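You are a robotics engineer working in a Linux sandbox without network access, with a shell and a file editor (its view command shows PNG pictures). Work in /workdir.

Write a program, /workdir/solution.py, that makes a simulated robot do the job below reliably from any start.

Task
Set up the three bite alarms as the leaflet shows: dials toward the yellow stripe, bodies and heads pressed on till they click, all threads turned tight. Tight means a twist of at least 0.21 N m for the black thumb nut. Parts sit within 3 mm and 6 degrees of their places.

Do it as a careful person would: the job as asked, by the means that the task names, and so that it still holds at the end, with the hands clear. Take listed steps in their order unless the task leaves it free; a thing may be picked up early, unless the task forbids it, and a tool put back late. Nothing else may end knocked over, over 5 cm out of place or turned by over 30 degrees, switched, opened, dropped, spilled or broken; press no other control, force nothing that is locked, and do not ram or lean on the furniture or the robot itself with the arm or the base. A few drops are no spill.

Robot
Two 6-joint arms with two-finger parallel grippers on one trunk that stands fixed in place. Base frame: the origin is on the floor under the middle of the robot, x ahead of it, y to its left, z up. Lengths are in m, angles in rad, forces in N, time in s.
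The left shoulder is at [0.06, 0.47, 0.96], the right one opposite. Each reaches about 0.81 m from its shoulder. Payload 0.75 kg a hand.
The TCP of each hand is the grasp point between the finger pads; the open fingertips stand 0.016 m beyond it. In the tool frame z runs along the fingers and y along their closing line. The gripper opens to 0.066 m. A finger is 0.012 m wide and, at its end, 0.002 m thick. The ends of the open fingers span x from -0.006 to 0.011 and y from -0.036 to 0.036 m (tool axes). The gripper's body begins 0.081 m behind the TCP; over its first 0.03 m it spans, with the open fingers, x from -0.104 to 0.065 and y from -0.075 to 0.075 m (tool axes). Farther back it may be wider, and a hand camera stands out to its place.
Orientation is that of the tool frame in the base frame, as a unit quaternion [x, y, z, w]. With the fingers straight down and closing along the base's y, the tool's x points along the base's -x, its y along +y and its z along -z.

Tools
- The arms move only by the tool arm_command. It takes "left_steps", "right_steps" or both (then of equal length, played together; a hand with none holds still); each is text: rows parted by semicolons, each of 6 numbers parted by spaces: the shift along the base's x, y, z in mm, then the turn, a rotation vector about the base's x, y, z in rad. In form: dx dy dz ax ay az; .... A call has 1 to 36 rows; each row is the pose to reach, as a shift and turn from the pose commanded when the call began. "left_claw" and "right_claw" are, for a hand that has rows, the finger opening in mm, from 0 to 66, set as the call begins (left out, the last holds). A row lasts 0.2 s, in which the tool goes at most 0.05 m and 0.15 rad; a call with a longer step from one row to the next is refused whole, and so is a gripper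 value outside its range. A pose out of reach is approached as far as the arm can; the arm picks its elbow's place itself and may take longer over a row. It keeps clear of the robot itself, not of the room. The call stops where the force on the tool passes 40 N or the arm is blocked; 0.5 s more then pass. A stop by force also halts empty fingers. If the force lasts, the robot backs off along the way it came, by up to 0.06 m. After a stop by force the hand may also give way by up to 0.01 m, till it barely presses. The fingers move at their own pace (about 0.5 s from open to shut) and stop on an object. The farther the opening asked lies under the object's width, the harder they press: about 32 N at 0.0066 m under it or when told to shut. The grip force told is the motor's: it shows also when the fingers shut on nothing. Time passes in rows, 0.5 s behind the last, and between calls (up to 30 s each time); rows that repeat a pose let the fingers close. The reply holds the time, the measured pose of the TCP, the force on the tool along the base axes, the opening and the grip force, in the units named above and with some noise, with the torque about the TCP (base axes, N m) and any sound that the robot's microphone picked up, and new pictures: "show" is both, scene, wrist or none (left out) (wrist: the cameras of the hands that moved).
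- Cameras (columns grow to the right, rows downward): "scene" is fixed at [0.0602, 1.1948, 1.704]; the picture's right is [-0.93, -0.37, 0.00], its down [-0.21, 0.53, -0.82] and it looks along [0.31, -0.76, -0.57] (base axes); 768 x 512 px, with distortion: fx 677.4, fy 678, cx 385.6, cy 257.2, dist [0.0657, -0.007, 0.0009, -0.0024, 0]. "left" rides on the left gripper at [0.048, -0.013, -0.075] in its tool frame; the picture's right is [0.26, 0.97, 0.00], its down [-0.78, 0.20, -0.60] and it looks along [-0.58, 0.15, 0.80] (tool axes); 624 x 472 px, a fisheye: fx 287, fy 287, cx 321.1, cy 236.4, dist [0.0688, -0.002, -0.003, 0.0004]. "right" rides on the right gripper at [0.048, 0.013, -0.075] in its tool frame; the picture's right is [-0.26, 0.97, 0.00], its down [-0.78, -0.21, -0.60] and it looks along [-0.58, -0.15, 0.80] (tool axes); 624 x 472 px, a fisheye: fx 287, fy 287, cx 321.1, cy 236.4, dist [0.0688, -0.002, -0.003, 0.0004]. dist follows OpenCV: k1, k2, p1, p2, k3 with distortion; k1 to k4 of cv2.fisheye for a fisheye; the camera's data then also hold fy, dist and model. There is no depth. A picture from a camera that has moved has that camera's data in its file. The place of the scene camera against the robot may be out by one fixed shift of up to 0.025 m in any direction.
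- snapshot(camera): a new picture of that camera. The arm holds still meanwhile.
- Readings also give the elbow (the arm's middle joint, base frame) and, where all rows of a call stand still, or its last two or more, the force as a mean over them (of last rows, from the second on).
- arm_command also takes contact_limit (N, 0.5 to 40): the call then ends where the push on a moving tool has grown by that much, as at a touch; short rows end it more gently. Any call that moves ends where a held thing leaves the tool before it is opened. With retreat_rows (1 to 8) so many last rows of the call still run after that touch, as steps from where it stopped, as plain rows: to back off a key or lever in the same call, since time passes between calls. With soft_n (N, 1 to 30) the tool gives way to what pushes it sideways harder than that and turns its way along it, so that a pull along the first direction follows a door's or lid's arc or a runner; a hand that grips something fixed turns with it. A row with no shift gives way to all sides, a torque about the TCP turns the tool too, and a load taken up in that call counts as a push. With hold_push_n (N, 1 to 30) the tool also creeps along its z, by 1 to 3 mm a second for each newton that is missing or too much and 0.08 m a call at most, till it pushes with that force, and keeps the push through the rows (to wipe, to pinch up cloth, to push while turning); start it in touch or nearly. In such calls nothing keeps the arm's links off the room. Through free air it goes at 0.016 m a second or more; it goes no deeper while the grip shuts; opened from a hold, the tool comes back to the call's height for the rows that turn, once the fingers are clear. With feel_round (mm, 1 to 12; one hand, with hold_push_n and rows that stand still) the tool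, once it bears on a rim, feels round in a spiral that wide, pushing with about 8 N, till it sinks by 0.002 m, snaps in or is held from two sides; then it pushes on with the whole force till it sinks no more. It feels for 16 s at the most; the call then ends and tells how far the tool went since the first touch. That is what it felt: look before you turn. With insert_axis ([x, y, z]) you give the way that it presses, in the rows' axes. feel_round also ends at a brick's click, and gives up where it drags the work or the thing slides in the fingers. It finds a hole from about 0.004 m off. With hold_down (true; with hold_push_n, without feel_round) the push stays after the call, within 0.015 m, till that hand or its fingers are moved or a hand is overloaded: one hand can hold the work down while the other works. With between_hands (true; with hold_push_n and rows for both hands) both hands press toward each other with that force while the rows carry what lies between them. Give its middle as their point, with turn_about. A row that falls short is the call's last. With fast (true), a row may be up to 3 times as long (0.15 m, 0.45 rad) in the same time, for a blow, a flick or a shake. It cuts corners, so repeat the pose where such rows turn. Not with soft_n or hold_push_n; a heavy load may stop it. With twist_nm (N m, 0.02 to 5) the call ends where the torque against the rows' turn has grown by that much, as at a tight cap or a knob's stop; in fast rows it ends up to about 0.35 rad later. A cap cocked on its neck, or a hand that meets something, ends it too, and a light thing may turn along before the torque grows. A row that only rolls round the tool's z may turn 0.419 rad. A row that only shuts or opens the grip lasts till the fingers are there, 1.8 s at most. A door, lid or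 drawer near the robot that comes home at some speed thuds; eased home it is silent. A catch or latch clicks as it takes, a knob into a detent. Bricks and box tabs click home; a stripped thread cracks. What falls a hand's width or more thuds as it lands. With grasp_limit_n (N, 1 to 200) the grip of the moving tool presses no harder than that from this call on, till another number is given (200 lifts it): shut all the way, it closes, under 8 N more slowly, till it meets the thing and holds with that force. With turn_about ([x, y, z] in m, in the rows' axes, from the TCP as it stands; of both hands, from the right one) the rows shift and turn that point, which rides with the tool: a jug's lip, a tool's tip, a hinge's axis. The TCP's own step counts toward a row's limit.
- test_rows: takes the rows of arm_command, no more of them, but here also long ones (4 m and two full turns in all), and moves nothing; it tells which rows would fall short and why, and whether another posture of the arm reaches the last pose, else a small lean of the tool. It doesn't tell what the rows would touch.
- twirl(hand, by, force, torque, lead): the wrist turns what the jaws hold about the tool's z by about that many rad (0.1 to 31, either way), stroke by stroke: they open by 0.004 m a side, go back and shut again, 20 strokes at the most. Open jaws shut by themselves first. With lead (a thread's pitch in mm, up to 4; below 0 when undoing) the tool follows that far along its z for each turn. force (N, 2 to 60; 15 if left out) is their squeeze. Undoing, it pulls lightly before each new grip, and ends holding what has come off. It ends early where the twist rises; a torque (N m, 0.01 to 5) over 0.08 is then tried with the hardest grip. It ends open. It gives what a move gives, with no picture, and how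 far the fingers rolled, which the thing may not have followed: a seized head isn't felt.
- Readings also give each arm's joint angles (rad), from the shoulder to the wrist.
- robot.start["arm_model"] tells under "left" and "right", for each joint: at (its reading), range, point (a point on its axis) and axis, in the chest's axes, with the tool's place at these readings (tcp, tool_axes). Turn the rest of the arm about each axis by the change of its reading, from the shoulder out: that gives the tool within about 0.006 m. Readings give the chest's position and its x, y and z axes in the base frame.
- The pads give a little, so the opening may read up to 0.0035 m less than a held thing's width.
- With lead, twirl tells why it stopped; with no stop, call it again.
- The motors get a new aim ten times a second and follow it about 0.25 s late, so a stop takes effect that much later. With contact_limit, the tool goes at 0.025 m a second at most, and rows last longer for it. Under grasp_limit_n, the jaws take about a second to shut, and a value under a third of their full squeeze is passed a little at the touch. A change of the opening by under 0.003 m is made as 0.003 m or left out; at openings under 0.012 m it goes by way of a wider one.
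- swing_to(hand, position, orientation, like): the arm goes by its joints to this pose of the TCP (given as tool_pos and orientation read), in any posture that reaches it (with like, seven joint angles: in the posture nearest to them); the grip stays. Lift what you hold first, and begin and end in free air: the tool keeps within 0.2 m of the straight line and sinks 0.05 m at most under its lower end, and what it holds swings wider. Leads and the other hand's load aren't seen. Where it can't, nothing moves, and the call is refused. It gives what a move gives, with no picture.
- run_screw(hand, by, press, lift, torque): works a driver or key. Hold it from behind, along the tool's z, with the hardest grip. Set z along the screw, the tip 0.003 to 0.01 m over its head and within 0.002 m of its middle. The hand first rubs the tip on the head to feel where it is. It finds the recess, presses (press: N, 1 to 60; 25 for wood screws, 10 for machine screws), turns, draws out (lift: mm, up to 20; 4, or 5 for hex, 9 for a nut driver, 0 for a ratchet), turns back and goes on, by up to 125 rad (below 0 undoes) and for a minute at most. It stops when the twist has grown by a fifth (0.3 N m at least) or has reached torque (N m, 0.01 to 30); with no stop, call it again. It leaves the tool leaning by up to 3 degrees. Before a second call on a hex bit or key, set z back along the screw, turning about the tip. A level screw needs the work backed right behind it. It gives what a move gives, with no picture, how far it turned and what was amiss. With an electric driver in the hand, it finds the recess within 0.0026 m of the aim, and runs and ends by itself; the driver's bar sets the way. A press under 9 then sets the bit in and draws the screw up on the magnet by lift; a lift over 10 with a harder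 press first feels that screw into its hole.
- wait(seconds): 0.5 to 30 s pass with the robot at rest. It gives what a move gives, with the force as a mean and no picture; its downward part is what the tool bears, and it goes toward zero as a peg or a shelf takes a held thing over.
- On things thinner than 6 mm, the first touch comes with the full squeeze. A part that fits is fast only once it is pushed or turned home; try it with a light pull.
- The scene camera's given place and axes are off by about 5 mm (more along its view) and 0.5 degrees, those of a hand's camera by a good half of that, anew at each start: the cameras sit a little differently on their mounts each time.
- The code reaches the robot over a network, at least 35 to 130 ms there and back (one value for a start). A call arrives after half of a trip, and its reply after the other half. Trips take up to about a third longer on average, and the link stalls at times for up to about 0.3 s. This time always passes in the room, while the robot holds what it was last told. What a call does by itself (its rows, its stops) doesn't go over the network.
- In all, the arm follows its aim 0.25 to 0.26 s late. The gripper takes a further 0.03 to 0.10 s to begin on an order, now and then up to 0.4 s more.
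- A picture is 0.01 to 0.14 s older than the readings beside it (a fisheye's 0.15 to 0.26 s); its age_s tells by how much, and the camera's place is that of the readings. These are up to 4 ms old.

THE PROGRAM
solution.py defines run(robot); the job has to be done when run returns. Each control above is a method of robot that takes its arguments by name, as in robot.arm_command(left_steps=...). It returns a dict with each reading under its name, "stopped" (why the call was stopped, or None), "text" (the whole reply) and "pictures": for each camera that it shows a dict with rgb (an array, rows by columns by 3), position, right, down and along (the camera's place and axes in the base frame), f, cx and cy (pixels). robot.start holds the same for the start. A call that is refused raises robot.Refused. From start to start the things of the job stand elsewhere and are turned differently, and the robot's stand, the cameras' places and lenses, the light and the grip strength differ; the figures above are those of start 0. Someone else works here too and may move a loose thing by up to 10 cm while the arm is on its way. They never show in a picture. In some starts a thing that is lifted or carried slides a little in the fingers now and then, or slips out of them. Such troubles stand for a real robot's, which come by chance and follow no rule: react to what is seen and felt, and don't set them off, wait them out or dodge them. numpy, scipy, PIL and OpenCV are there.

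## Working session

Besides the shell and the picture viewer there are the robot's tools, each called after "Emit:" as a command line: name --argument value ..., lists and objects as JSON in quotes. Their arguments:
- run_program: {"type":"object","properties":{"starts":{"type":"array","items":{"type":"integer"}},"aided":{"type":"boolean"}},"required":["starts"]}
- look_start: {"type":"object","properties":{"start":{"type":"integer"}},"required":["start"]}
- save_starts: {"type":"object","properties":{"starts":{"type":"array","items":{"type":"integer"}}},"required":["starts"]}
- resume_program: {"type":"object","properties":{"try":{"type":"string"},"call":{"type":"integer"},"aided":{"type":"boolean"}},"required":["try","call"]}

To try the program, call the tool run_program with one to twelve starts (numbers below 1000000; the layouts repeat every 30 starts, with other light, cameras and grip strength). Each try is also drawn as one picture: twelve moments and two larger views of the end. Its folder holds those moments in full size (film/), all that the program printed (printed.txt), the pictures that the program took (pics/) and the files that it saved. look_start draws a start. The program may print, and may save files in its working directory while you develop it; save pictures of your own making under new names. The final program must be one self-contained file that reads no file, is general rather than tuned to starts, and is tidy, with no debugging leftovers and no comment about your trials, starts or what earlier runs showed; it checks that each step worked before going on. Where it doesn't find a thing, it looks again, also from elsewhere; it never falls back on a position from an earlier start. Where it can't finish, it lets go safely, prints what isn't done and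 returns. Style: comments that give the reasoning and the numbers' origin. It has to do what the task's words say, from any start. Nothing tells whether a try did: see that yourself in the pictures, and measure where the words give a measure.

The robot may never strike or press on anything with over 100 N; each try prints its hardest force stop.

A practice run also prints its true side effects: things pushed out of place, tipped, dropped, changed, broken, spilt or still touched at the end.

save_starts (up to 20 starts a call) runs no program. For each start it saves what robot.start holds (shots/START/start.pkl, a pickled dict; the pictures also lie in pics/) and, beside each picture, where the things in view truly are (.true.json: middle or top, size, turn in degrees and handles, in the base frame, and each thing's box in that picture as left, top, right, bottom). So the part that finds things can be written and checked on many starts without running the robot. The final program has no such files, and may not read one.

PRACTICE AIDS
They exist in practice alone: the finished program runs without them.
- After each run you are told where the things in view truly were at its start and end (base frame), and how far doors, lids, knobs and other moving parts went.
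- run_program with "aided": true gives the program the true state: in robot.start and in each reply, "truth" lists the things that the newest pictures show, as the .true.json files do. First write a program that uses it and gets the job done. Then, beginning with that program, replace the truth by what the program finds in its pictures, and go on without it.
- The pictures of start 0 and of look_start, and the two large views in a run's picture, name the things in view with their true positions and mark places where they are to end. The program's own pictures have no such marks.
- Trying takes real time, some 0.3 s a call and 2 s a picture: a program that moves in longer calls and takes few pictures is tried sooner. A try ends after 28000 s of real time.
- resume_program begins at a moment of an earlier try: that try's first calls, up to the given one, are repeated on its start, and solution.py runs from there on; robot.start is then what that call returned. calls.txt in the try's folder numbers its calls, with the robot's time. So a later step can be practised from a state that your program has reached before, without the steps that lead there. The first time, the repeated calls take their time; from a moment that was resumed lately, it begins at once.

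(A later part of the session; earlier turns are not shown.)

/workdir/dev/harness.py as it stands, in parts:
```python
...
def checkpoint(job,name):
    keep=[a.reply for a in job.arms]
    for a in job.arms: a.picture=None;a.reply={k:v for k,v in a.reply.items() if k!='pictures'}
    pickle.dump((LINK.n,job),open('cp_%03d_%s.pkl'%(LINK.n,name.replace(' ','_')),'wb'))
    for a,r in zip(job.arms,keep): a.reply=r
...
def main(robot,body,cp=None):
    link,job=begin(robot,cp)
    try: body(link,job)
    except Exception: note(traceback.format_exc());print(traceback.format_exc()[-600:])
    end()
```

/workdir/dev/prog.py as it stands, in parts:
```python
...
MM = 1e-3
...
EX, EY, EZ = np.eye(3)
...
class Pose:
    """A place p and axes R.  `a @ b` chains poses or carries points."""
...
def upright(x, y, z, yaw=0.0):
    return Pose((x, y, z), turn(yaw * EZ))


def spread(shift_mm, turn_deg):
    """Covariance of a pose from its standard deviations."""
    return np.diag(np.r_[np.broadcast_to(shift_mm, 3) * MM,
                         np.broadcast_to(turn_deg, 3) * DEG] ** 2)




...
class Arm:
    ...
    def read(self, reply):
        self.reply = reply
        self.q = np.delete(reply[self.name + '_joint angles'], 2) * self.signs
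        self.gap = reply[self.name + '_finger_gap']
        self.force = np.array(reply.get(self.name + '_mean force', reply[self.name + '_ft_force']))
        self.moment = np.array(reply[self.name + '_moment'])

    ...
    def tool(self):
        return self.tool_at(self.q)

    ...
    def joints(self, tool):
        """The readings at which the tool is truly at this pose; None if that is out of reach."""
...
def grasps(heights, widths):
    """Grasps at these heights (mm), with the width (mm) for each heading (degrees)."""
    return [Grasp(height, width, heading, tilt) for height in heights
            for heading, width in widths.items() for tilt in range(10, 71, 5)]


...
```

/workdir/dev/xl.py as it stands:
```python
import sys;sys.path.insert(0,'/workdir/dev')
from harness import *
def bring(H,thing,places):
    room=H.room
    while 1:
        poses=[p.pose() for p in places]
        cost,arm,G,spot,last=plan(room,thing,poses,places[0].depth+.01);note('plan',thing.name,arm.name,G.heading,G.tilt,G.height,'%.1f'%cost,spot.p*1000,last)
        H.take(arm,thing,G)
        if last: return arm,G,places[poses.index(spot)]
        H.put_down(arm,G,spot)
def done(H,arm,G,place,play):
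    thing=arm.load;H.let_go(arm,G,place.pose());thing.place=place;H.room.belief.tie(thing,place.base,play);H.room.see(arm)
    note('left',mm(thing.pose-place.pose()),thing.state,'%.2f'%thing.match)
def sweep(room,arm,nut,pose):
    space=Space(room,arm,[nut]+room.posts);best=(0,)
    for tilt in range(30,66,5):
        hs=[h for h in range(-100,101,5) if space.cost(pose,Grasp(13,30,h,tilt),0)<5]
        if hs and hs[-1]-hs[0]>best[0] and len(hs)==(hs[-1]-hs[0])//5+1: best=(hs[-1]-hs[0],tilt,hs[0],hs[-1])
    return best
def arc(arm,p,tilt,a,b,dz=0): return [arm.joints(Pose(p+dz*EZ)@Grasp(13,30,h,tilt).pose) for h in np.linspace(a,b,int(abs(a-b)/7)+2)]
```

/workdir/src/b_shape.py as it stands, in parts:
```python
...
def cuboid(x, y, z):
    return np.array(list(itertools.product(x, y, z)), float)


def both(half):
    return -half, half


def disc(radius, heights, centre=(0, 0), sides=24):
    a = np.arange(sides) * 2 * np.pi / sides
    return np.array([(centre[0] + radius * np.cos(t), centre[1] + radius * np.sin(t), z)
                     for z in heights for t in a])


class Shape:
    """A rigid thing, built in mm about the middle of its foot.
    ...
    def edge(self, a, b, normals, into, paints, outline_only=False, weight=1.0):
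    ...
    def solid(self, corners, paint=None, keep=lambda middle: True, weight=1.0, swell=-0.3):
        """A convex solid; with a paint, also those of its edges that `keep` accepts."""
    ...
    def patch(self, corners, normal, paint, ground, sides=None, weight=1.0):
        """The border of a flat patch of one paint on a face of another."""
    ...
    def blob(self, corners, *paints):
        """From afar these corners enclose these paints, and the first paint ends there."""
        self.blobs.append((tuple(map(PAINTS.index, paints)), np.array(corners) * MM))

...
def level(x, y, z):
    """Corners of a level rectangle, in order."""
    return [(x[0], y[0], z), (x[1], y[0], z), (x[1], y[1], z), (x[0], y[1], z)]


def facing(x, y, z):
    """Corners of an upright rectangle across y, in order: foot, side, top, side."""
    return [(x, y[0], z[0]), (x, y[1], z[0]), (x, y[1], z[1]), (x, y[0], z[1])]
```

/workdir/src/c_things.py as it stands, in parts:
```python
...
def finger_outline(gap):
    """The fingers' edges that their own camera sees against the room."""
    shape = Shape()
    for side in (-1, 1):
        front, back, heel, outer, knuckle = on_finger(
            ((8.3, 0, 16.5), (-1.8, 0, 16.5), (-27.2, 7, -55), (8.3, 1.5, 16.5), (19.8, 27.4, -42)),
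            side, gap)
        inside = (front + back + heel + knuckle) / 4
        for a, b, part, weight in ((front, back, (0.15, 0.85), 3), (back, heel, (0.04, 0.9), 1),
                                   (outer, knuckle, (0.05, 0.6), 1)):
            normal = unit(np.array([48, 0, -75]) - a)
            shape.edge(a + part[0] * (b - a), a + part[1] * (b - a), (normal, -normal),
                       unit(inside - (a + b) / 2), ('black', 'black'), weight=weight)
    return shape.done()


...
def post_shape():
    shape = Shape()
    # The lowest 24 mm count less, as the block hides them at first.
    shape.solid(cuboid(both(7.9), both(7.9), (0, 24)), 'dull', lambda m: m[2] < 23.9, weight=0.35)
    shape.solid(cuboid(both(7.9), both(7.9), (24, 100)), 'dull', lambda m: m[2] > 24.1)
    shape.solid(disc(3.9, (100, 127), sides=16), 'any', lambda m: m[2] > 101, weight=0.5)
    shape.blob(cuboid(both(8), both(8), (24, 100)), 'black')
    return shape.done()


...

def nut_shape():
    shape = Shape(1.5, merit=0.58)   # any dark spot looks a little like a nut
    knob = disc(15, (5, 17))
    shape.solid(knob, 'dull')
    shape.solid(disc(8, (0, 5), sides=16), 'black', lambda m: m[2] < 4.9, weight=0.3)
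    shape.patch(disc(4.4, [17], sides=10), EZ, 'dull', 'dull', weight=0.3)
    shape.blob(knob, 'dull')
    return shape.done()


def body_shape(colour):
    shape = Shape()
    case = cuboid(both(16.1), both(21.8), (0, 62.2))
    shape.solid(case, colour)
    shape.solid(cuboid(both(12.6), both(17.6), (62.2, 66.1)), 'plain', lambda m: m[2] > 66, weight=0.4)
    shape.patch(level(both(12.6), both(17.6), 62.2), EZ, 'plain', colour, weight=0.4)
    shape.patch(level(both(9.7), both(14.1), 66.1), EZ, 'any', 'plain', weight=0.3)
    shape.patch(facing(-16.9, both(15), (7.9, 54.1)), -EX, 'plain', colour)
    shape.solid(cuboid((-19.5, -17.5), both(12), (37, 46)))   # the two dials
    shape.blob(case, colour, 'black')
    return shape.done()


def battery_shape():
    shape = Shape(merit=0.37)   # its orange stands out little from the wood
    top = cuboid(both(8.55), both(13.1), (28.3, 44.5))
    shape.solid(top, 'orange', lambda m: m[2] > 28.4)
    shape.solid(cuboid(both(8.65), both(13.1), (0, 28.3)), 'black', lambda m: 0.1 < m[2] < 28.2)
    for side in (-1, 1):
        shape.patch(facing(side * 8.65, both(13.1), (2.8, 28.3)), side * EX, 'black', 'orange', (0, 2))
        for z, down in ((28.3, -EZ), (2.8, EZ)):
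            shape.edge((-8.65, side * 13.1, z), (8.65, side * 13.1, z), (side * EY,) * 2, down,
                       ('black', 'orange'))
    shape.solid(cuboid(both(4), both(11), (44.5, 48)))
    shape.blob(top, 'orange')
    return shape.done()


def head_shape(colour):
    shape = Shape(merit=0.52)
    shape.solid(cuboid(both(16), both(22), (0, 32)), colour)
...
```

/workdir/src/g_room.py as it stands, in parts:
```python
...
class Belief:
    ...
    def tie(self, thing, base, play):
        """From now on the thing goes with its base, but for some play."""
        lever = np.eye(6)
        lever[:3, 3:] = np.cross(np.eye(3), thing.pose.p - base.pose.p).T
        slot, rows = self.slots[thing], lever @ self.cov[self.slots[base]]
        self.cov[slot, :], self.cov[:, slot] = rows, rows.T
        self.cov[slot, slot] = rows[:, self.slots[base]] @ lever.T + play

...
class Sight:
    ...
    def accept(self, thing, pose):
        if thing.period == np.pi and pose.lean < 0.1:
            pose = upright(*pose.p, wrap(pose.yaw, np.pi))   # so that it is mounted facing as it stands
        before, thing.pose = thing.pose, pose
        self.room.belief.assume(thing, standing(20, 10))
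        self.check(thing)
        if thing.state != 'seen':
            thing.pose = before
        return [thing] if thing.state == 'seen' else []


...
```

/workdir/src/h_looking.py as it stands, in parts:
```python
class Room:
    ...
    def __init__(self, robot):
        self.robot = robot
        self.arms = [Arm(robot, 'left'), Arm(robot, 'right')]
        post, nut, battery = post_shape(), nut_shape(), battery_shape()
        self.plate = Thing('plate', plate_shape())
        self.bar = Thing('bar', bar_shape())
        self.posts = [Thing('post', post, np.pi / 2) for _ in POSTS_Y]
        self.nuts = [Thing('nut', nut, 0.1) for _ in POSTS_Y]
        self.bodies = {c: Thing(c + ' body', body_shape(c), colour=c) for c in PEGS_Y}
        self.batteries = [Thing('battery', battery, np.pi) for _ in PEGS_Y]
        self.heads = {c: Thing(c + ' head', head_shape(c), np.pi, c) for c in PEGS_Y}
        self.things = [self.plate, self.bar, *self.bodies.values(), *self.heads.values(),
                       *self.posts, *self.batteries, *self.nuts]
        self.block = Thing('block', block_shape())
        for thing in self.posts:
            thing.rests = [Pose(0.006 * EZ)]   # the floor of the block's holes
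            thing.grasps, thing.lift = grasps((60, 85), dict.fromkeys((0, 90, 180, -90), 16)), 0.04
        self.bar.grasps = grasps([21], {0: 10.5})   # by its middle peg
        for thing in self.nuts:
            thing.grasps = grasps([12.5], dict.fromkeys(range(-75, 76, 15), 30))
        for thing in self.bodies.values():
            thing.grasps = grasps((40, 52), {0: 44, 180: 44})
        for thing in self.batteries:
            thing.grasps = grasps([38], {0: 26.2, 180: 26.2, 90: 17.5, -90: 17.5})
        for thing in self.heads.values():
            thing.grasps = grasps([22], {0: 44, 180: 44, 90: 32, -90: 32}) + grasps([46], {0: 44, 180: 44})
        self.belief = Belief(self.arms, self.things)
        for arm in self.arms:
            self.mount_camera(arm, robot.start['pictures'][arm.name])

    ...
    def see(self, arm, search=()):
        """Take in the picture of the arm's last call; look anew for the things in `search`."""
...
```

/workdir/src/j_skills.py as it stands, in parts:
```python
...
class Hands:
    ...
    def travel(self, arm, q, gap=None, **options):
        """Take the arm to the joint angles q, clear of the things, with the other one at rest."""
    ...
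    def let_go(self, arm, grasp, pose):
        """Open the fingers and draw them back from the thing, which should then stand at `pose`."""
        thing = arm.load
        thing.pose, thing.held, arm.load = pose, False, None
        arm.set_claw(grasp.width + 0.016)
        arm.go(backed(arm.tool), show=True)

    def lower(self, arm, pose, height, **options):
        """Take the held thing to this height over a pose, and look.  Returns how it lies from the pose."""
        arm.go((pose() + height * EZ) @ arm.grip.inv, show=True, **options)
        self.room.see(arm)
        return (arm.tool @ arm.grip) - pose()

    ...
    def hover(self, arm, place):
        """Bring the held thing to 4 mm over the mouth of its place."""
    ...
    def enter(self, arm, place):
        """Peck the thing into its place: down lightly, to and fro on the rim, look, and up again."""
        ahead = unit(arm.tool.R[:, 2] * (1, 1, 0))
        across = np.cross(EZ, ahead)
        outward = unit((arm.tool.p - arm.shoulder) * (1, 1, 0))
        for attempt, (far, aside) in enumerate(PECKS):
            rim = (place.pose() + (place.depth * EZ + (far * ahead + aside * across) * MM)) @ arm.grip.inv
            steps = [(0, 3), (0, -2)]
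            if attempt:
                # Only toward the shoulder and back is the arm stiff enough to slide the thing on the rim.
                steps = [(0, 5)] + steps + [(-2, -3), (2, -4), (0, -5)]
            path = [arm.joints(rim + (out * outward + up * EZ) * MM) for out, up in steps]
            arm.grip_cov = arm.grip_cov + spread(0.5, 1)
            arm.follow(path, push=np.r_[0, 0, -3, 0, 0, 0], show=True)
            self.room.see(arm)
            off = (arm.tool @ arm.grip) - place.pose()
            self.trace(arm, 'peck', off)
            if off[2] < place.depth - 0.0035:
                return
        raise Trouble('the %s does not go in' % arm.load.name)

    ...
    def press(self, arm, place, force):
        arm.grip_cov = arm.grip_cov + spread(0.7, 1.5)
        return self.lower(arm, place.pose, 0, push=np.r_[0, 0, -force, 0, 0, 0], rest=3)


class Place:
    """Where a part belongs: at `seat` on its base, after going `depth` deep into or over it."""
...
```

```bash
cd /workdir; python - <<'E'
s=open('src/c_things.py').read()
a=s.index('def nut_shape')
s=s[:a]+'''def nut_shape():
    shape = Shape(1.5, merit=0.58, rounding=1)   # any dark spot looks a little like a nut
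    knob = disc(15, (4.5, 17.1))
    shape.solid(knob, 'dull')
    shape.solid(disc(9, (0, 4.5), sides=16), 'black', lambda m: m[2] < 4.4, weight=0.3)
    shape.patch(disc(4.3, [17.1], sides=10), EZ, 'dull', 'dull', weight=0.3)
    shape.blob(knob, 'dull')
    return shape.done()


def body_shape(colour):
    shape = Shape(rounding=1)
    case = cuboid(both(16), both(22), (0, 62.7))
    shape.solid(case, colour)
    shape.rounding = 0
    shape.solid(cuboid(both(12.5), both(17.55), (62.7, 66.6)), 'plain', lambda m: m[2] > 66.5, weight=0.4)
    shape.patch(level(both(12.5), both(17.55), 62.7), EZ, 'plain', colour, weight=0.4)
    shape.patch(level(both(9.8), both(14.2), 66.6), EZ, 'any', 'plain', weight=0.3)
    shape.patch(facing(-16.8, both(15), (8.4, 54.6)), -EX, 'plain', colour)
    shape.solid(cuboid((-19.5, -17.5), both(12), (37, 46)))   # the two dials
    shape.blob(case, colour, 'black')
    return shape.done()


def battery_shape():
    shape = Shape(merit=0.37, rounding=0.5)   # its orange stands out little from the wood
    top = cuboid(both(8.65), both(13.1), (28.4, 44.5))
    shape.solid(top, 'orange', lambda m: m[2] > 28.5)
    shape.solid(cuboid(both(8.65), both(13.1), (0, 28.4)), 'black', lambda m: 0.1 < m[2] < 28.3)
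    for side in (-1, 1):
        shape.patch(facing(side * 8.65, both(13.1), (3, 28.4)), side * EX, 'black', 'orange', (0, 2))
        for z, down in ((28.4, -EZ), (3, EZ)):
            shape.edge((-8.65, side * 13.1, z), (8.65, side * 13.1, z), (side * EY,) * 2, down,
                       ('black', 'orange'))
    shape.solid(cuboid(both(4), both(11), (44.5, 48)))
    shape.blob(top, 'orange')
    return shape.done()


def head_shape(colour):
    shape = Shape(merit=0.52, rounding=1)
    shape.solid(cuboid(both(16), both(22), (0, 33.3)), colour)
    shape.rounding = 0
    for side in (-1, 1):
        ear = np.r_[cuboid(both(8.5), (side * 6.3, side * 21.9), [33.3]),
                    cuboid(both(8.5), (side * 16.1, side * 21.9), [60.2])]
        shape.solid(ear, colour, lambda m: m[2] > 33.4, weight=0.5)
    shape.blob(np.vstack(shape.corners) / MM, colour)
    shape.solid(cuboid(both(6), both(7), (33.3, 44)))   # the roller between the ears
    return shape.done()
'''
s=s.replace('''    shape = Shape()
    # The lowest 24 mm''','''    shape = Shape(rounding=0.3)
    # The lowest 24 mm''').replace("both(7.9), both(7.9)","both(8), both(8)")
open('src/c_things.py','w').write(s)
s=open('src/g_room.py').read()
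s=s.replace("""pose = upright(*pose.p, wrap""","""pose = upright(*pose.p, wrap""")
open('src/g_room.py','w').write(s)
s=open('src/h_looking.py').read()
s=s.replace("grasps([22], {0: 44, 180: 44, 90: 32, -90: 32}) + grasps([46], {0: 44, 180: 44})","grasps([26], {0: 44, 180: 44, 90: 32, -90: 32})")
open('src/h_looking.py','w').write(s)
s=open('src/j_skills.py').read()
s=s.replace("if off[2] < place.depth - 0.0035:","if off[2] < place.depth - min(0.0035, place.depth / 4):")
open('src/j_skills.py','w').write(s)
E
cat > dev/x7.py <<'E'
import sys;sys.path.insert(0,'/workdir/dev')
from xl import *
def body(link,H):
    room=H.room;B=room.bodies['green']
    T=room.heads['green']
    arm,G,place=bring(H,T,[Place(B,upright(0,0,.0627),4)])
    H.travel(arm, arm.joints((place.pose() + .04 * EZ) @ arm.grip.inv), show=True);room.see(arm)
    H.lower(arm,place.pose,.03);H.lower(arm,place.pose,.009)
    checkpoint(H,'hover')
    try: H.enter(arm,place)
    except Trouble: pass
    for f in (4,8,12,16,20,24):
        H.press(arm,place,f)
        if arm.heard: break
    done(H,arm,G,place,spread(1,1));checkpoint(H,'head')
    post=min(room.posts,key=lambda t:t.pose.p[1]);nut=min(room.nuts,key=lambda t:t.pose.p[2])
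    arm,G,place=bring(H,nut,[Place(post,upright(0,0,.114,k*np.pi/6),14) for k in range(12)])
    H.hover(arm,place);H.enter(arm,place)
    pose=arm.tool@arm.grip;H.let_go(arm,G,Pose(np.r_[place.pose().p[:2],pose.p[2]]));room.belief.tie(nut,post,spread((.5,.5,3),1));room.see(arm);checkpoint(H,'on')
def run(robot): main(robot,body,'/workdir/runs/017_start0/cp_251_battery.pkl')
E
python dev/build.py; cp dev/x7.py solution.py; python dev/dry.py 0 cp; grep plan /tmp/dry/notes.txt
```

```text
dry: 6s cpu, 97s robot
251 plan green head left -90 20 26 5.4 [480.  50.   0.] False
259 plan green head left 0 55 26 1.5 [591.5  51.1 185.7] True
275 plan nut right 75 50 12.5 2.5 [590.7 -19.3 121.9] True
```

Emit:
resume_program --try "017_start0" --call 251

```text
start 0: the program ran to its end; ended at 865 s after 36 calls; force stops 0; side effects: none; picture: runs/018_start0/film.png
truly, at the start (base frame, m): square post middle [0.61, -0.218, 0.81], turned -90.0 degrees; square post middle [0.61, -0.282, 0.81], turned -90.0 degrees; buzz bar middle [0.456, 0.081, 0.754], turned -90.0 degrees; alarm battery middle [0.384, -0.256, 0.764], turned -110.0 degrees; alarm battery middle [0.646, -0.279, 0.764], turned -81.0 degrees; alarm battery middle [0.617, -0.39, 0.764], turned -111.0 degrees; black thumb nut middle [0.34, -0.107, 0.748], turned -102.0 degrees; black thumb nut middle [0.529, -0.26, 0.748], turned -106.0 degrees; red alarm body middle [0.459, 0.381, 0.773], turned -72.0 degrees; red alarm head middle [0.577, 0.453, 0.77], turned -70.0 degrees; green alarm body middle [0.469, 0.481, 0.773], turned -116.0 degrees; green alarm head middle [0.541, 0.275, 0.77], turned -89.0 degrees; blue alarm body middle [0.372, 0.25, 0.773], turned -97.0 degrees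; blue alarm head middle [0.531, 0.347, 0.77], turned -122.0 degrees
truly, at the end (base frame, m): square post middle [0.59, 0.12, 0.812], turned -2.0 degrees; square post middle [0.59, -0.02, 0.812], turned -180.0 degrees; buzz bar middle [0.591, 0.051, 0.862], turned -90.0 degrees; alarm battery middle [0.617, -0.39, 0.764], turned -111.0 degrees; black thumb nut middle [0.59, 0.12, 0.87], turned -152.0 degrees; black thumb nut middle [0.59, -0.02, 0.878], turned -106.0 degrees; red alarm body middle [0.459, 0.381, 0.773], turned -72.0 degrees; red alarm head middle [0.577, 0.453, 0.77], turned -70.0 degrees; green alarm body middle [0.591, 0.051, 0.895], turned -90.0 degrees; green alarm head middle [0.591, 0.051, 0.955], turned -89.0 degrees; blue alarm body middle [0.372, 0.25, 0.773], turned -97.0 degrees; blue alarm head middle [0.531, 0.347, 0.77], turned -122.0 degrees
```

```bash
cd /workdir; cut -c1-190 runs/018*/notes.txt
```

```text
251 plan green head left -90 20 26 5.4 [480.  50.   0.] False
255   took green head gap 30.7 [-0.   0.6 -1.4 -0.8  0.4 -0.3] m0.74
257   lower -4 push -0 [ 0.  -1.3  0.2 -0.2  0.1 -0.2] F [-11.3   9.6   6.4] m0.72 grip [ 0.   0.6 -1.5 -0.8  0.4 -0.3] ['plate86'] 
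259 plan green head left 0 55 26 1.5 [591.6  51.5 185.7] True
263   took green head gap 42.8 [-0.7  0.2 -3.3 -0.3  1.6 -0.3] m0.77
265   lower 30  [ 1.5  1.1 30.6 -0.2 -0.4  0.3] F [ 1.3 -1.9  3.2] m0.69 grip [-0.7  0.2 -3.1 -0.3  1.4 -0.3] ['bar73', 'green80', 'batte79', 'nut74'] 
266   lower 9  [ 0.6  1.4  7.7  0.  -0.1  0.1] F [ 2.4 -3.   3.1] m0.67 grip [-0.7  0.2 -3.1 -0.3  1.3 -0.3] ['bar66', 'green81', 'nut81'] 
267   peck [ 1.2  1.7  4.6 -0.1 -0.7 -0.2] F [-1.6  2.1  8.5] m0.69 grip [-0.5  0.1 -3.2  0.1  1.3 -0. ] 
268   peck [ 2.7  0.2  4.1 -0.1 -0.5  0.3] F [ 0.2 -0.4  8. ] m0.70 grip [-0.9  0.2 -3.  -0.3  1.3 -0.3] 
269   peck [-0.6  0.1  1.4 -0.3 -0.2  0.3] F [ 2.8 -3.5  6.9] m0.60 grip [-0.7  0.2 -3.1 -0.3  1.3 -0.2] 
270   lower 0 push 4 [-0.  -0.2  1.2  0.1 -0.3 -0.2] F [-1.9  2.1  7.6] m0.60 grip [-0.7  0.2 -3.1 -0.2  1.2 -0.2] ['bar62', 'green81', 'nut80'] 
271   lower 0 push 8 [ 0.6 -1.   3.7  0.1  0.1 -0.3] F [-6.2  8.1 11.2] m0.71 grip [-0.7  0.2 -3.2 -0.1  1.4 -0.1] ['bar63', 'green85', 'nut77'] 
272   lower 0 push 12 [ 0.8 -0.8  4.2 -0.   0.2 -0.2] F [ 2.6 -2.2 17.9] m0.69 grip [-0.5  0.2 -3.6  0.   2.1 -0. ] ['bar64', 'green85', 'nut79'] 
273   lower 0 push 16 [ 0.7 -1.   4.2 -0.1 -0.  -0.1] F [  9.2 -11.8  21.9] m0.68 grip [-0.5  0.2 -3.9  0.1  2.9  0.1] ['bar64', 'green86', 'nut78'] 
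274   lower 0 push 20 [ 0.7 -0.8  3.8 -0.  -0.1  0. ] F [ 5.4 -7.1 24.5] m0.67 grip [-0.3  0.1 -4.1  0.1  3.3  0.1] ['bar64', 'green86', 'nut78'] 
275   lower 0 push 24 [ 0.4 -0.3  4.2  0.1 -0.1  0.1] F [ 11.3 -13.8  28.9] m0.67 grip [-0.4  0.2 -4.2  0.   3.6  0.1] ['bar63', 'green87', 'nut75'] 
277 left [ 0.2 -0.   0.8  0.3 -1.   0.4] seen 0.68
277 plan nut right 75 50 12.5 2.5 [590.7 -19.  122.2] True
282   took nut gap 28.8 [-0.7 -0.2  0.6 -0.3 -0.1  0.3] m0.69
284   lower 19  [ 0.9  0.7 22.9  0.3 -0.1 -0.1] F [8.1 3.9 0.5] m0.67 grip [-0.7 -0.1  0.5 -0.3 -0.1  0.6] ['plate84', 'bar54', 'green54', 'green73', 'post59'] 
285   peck [-0.   0.8  7.8  0.2 -0.2  0.3] F [1.6 2.1 3.3] m0.70 grip [-0.7 -0.1  0.5 -0.1 -0.8  0.5] 
```

```bash
cd /workdir; cut -c1-170 runs/015*/notes.txt | head -28; grep -A14 "plan bar" runs/012*/notes.txt | cut -c1-130
```

```text
147 0 [-0.4 -0.4  1.4] post yaw -0.8 12s 13/0/280
151 1 [-0.4 -0.4  1.2] post yaw -0.8 12s 17/-2/280
155 2 [-0.5 -0.5  0.7] post yaw -0.9 12s 79/-24/283
164 3 [-0.4 -0.5  0.7] post yaw -1.0 20s 32/-13/285 66/-21/283 24/-5/283 38/-9/288 59/-18/280 46/-11/275
170 STOP stopped in row 9 (left hand): the held thing left the tool; the commanded pose is now the measured one
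173 4 [-0.5 -0.5  0.4] post yaw -1.0 21s 40/-17/288 50/-15/280 39/-16/275 46/-2/250 -13/0/0 10/-4/0
174 REACH -0.0281, -0.4477, 1.2519]
left joints allow a turn about the tool's z of: [4.363, -1.745]
chest position: [-0.0002, -0.0, 0.9602]
chest axes: [[1.0, 0.0, 0.0002], [0.0, 1.0, 0.0], [-0.0002, 0.0, 1.0]]
182 5 [-0.4 -0.5  0.7] post yaw -1.1 20s 15/2/0 14/-0/0 7/3/0 8/4/0 12/3/0 12/3/0
191 6 [-0.5 -0.5  0.9] post yaw -1.1 20s 43/-4/280 37/-9/288 43/-11/280 43/-10/288 49/-15/280 43/-4/275
200 7 [-0.4 -0.5  0.7] post yaw -1.1 20s 56/-15/288 49/-3/280 37/-9/288 54/-16/283 44/-2/275 46/-0/255
201 plan green body left 0 55 52 2.1 [590.3  52.1 123.1] True
209   took green body gap 43.5 [-2.8 -2.3 -1.6  1.   1.2 -2.7] m0.65
212   lower 19  [ 9.4 -4.5 47.2 -2.6 -4.5  0.9] F [ 1.1 -2.6  2.5] m0.62 grip [-2.8 -2.2 -1.5  1.   1.2 -2.7] ['bar61', 'nut74'] 
213   lower 19  [ 7.4 -4.  38.7 -2.2 -3.6  0.8] F [-4.3  4.8  0.4] m0.61 grip [-2.8 -2.2 -1.5  1.   1.2 -2.7] ['bar67', 'nut77'] 
214   lower 19  [ 5.3 -2.7 29.1 -1.1 -2.4  0.7] F [-10.6  13.9  -0.9] m0.62 grip [-2.8 -2.2 -1.5  1.   1.2 -2.7] ['bar67', 'post89', 'nut83'] 
215   lower 5 push -0 [ 6.4 -5.  16.4 -1.4 -2.7  0.3] F [ 1.  -2.4  2.4] m0.62 grip [-2.9 -2.2 -1.5  1.2  0.9 -2.5] ['bar68', 'post91', 'nut83'] 
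216   lower 18  [ 5.7 -3.6 33.9 -1.8 -2.5  0.3] F [ 0.2  0.2 -5.9] m0.62 grip [-2.8 -2.2 -1.5  1.2  1.1 -2.5] ['bar68', 'nut83'] 
218   lower 18  [ 2.6 -3.8 31.1 -1.4 -1.8  0.2] F [  9.8 -12.7  -3.4] m0.62 grip [-2.7 -2.  -1.7  0.8  1.2 -2.4] ['bar67', 'post90', 'nut81'] 
220   lower 0 push 5 [ 1.2 -0.1  1.2 -0.3 -0.3  0.7] F [ 10.6 -13.5  -0.4] m0.61 grip [-2.5 -1.7 -2.2  0.2  2.  -2.6] ['bar62', 'post96', 'nut86'] 
221   lower 0 push 10 [ 1.5 -0.1  1.  -0.3 -0.6  0.4] F [ 4.9 -6.5  2.6] m0.61 grip [-2.5 -1.6 -2.3  0.2  2.  -2.5] ['bar62', 'post95', 'nut86'] 
222   lower 0 push 15 [ 1.3 -0.2  0.9 -0.5 -0.3  0.7] F [0.  0.8 8.9] m0.60 grip [-2.4 -1.6 -2.3  0.1  2.2 -2.6] ['bar63', 'post95', 'nut86'] 
223   lower 0 push 20 [ 1.  -0.1  1.  -0.6 -0.4  0.4] F [ 7.9 -9.9 10.2] m0.58 grip [-2.4 -1.5 -2.4  0.1  2.2 -2.4] ['bar63', 'post96', 'nut83'] 
224   lower 0 push 25 [ 1.4 -0.2  0.4 -0.7 -0.4  0.3] F [-6.6  8.7 16.1] m0.58 grip [-2.4 -1.6 -2.5  0.4  2.3 -2.3] ['bar63', 'post95', 'nut88'] heard: snap
224 .0
right_joint angles: [-0.243, -0.497, 0.0, 2.178, 0.054, 1.285, -0.258]
 49 plan bar left 0 50 21 1.1 [591.5  52.4 108.1] True
 54   took bar gap 10.5 [ 1.4  0.1  1.3 -0.1 -0.2 -0.2] m0.63
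 56   lower 33  [ 1.3 -0.3 35.7 -0.4 -0.2  0.6] F [ 6.2 -7.2 -1.5] m0.60 grip [ 1.4  0.1  1.3 -0.  -0.1 -0.2] ['plate62', 'post91'
 57   lower 19 push -0 [ 3.7 -0.2 29.1  0.  -1.5  0.1] F [ 4.3 -6.6  8.6] m0.60 grip [ 1.3  0.2  1.4 -0.2 -0.2  0.1] ['plate64', '
 58   lower 32  [-0.5  0.3 30.2  0.1  0.4 -0.1] F [-0.7  0.2 -9. ] m0.59 grip [ 1.4  0.2  1.3 -0.2 -0.1  0. ] ['plate58', 'post92'
 61   lower 32  [-1.3 -0.  30.1  0.2  0.5  0.2] F [ 2.3 -3.1 -7.9] m0.58 grip [ 1.4  0.4  1.3 -0.5  0.   0.4] ['plate62', 'post93'
 63   lower 0 push 10 [ 0.4 -0.1  1.6 -0.1  0.1 -0.1] F [ 0.1 -1.8 12.9] m0.63 grip [ 1.6  0.4  1.1 -0.5  0.8  0.5] ['plate66', 'p
 65 left [-1.6  0.2  1.2 -0.  -0.4  0.1] seen 0.60
```

```bash
cd /workdir; python - <<'E'
import json,glob,numpy as np
A={}
for n in range(30):
    T={}
    for f in glob.glob(f'shots/{n}/pics/*.true.json'):
        for x in json.load(open(f))['things']: T[(x['name'],tuple(x['centre']))]=x
    for x in T.values(): A.setdefault(x['name'].replace('red ','').replace('green ','').replace('blue ',''),[]).append(x['centre'][:2]+[x['yaw']])
for k,v in A.items(): print(k,len(v),np.min(v,0),np.max(v,0))
E
```

```text
square post 60 [  0.61   -0.282 -90.   ] [  0.61   -0.168 -90.   ]
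buzz bar 30 [ 4.08e-01  2.00e-03 -1.14e+02] [  0.502   0.109 -66.   ]
alarm battery 90 [   0.378   -0.428 -129.   ] [  0.74   -0.215 -52.   ]
black thumb nut 60 [   0.34    -0.326 -127.   ] [  0.599  -0.089 -51.   ]
alarm body 90 [   0.331    0.164 -126.   ] [  0.596   0.568 -53.   ]
alarm head 90 [   0.443    0.197 -127.   ] [  0.678   0.506 -52.   ]
leaflet 1 [  0.803   0.414 -94.   ] [  0.803   0.414 -94.   ]
```

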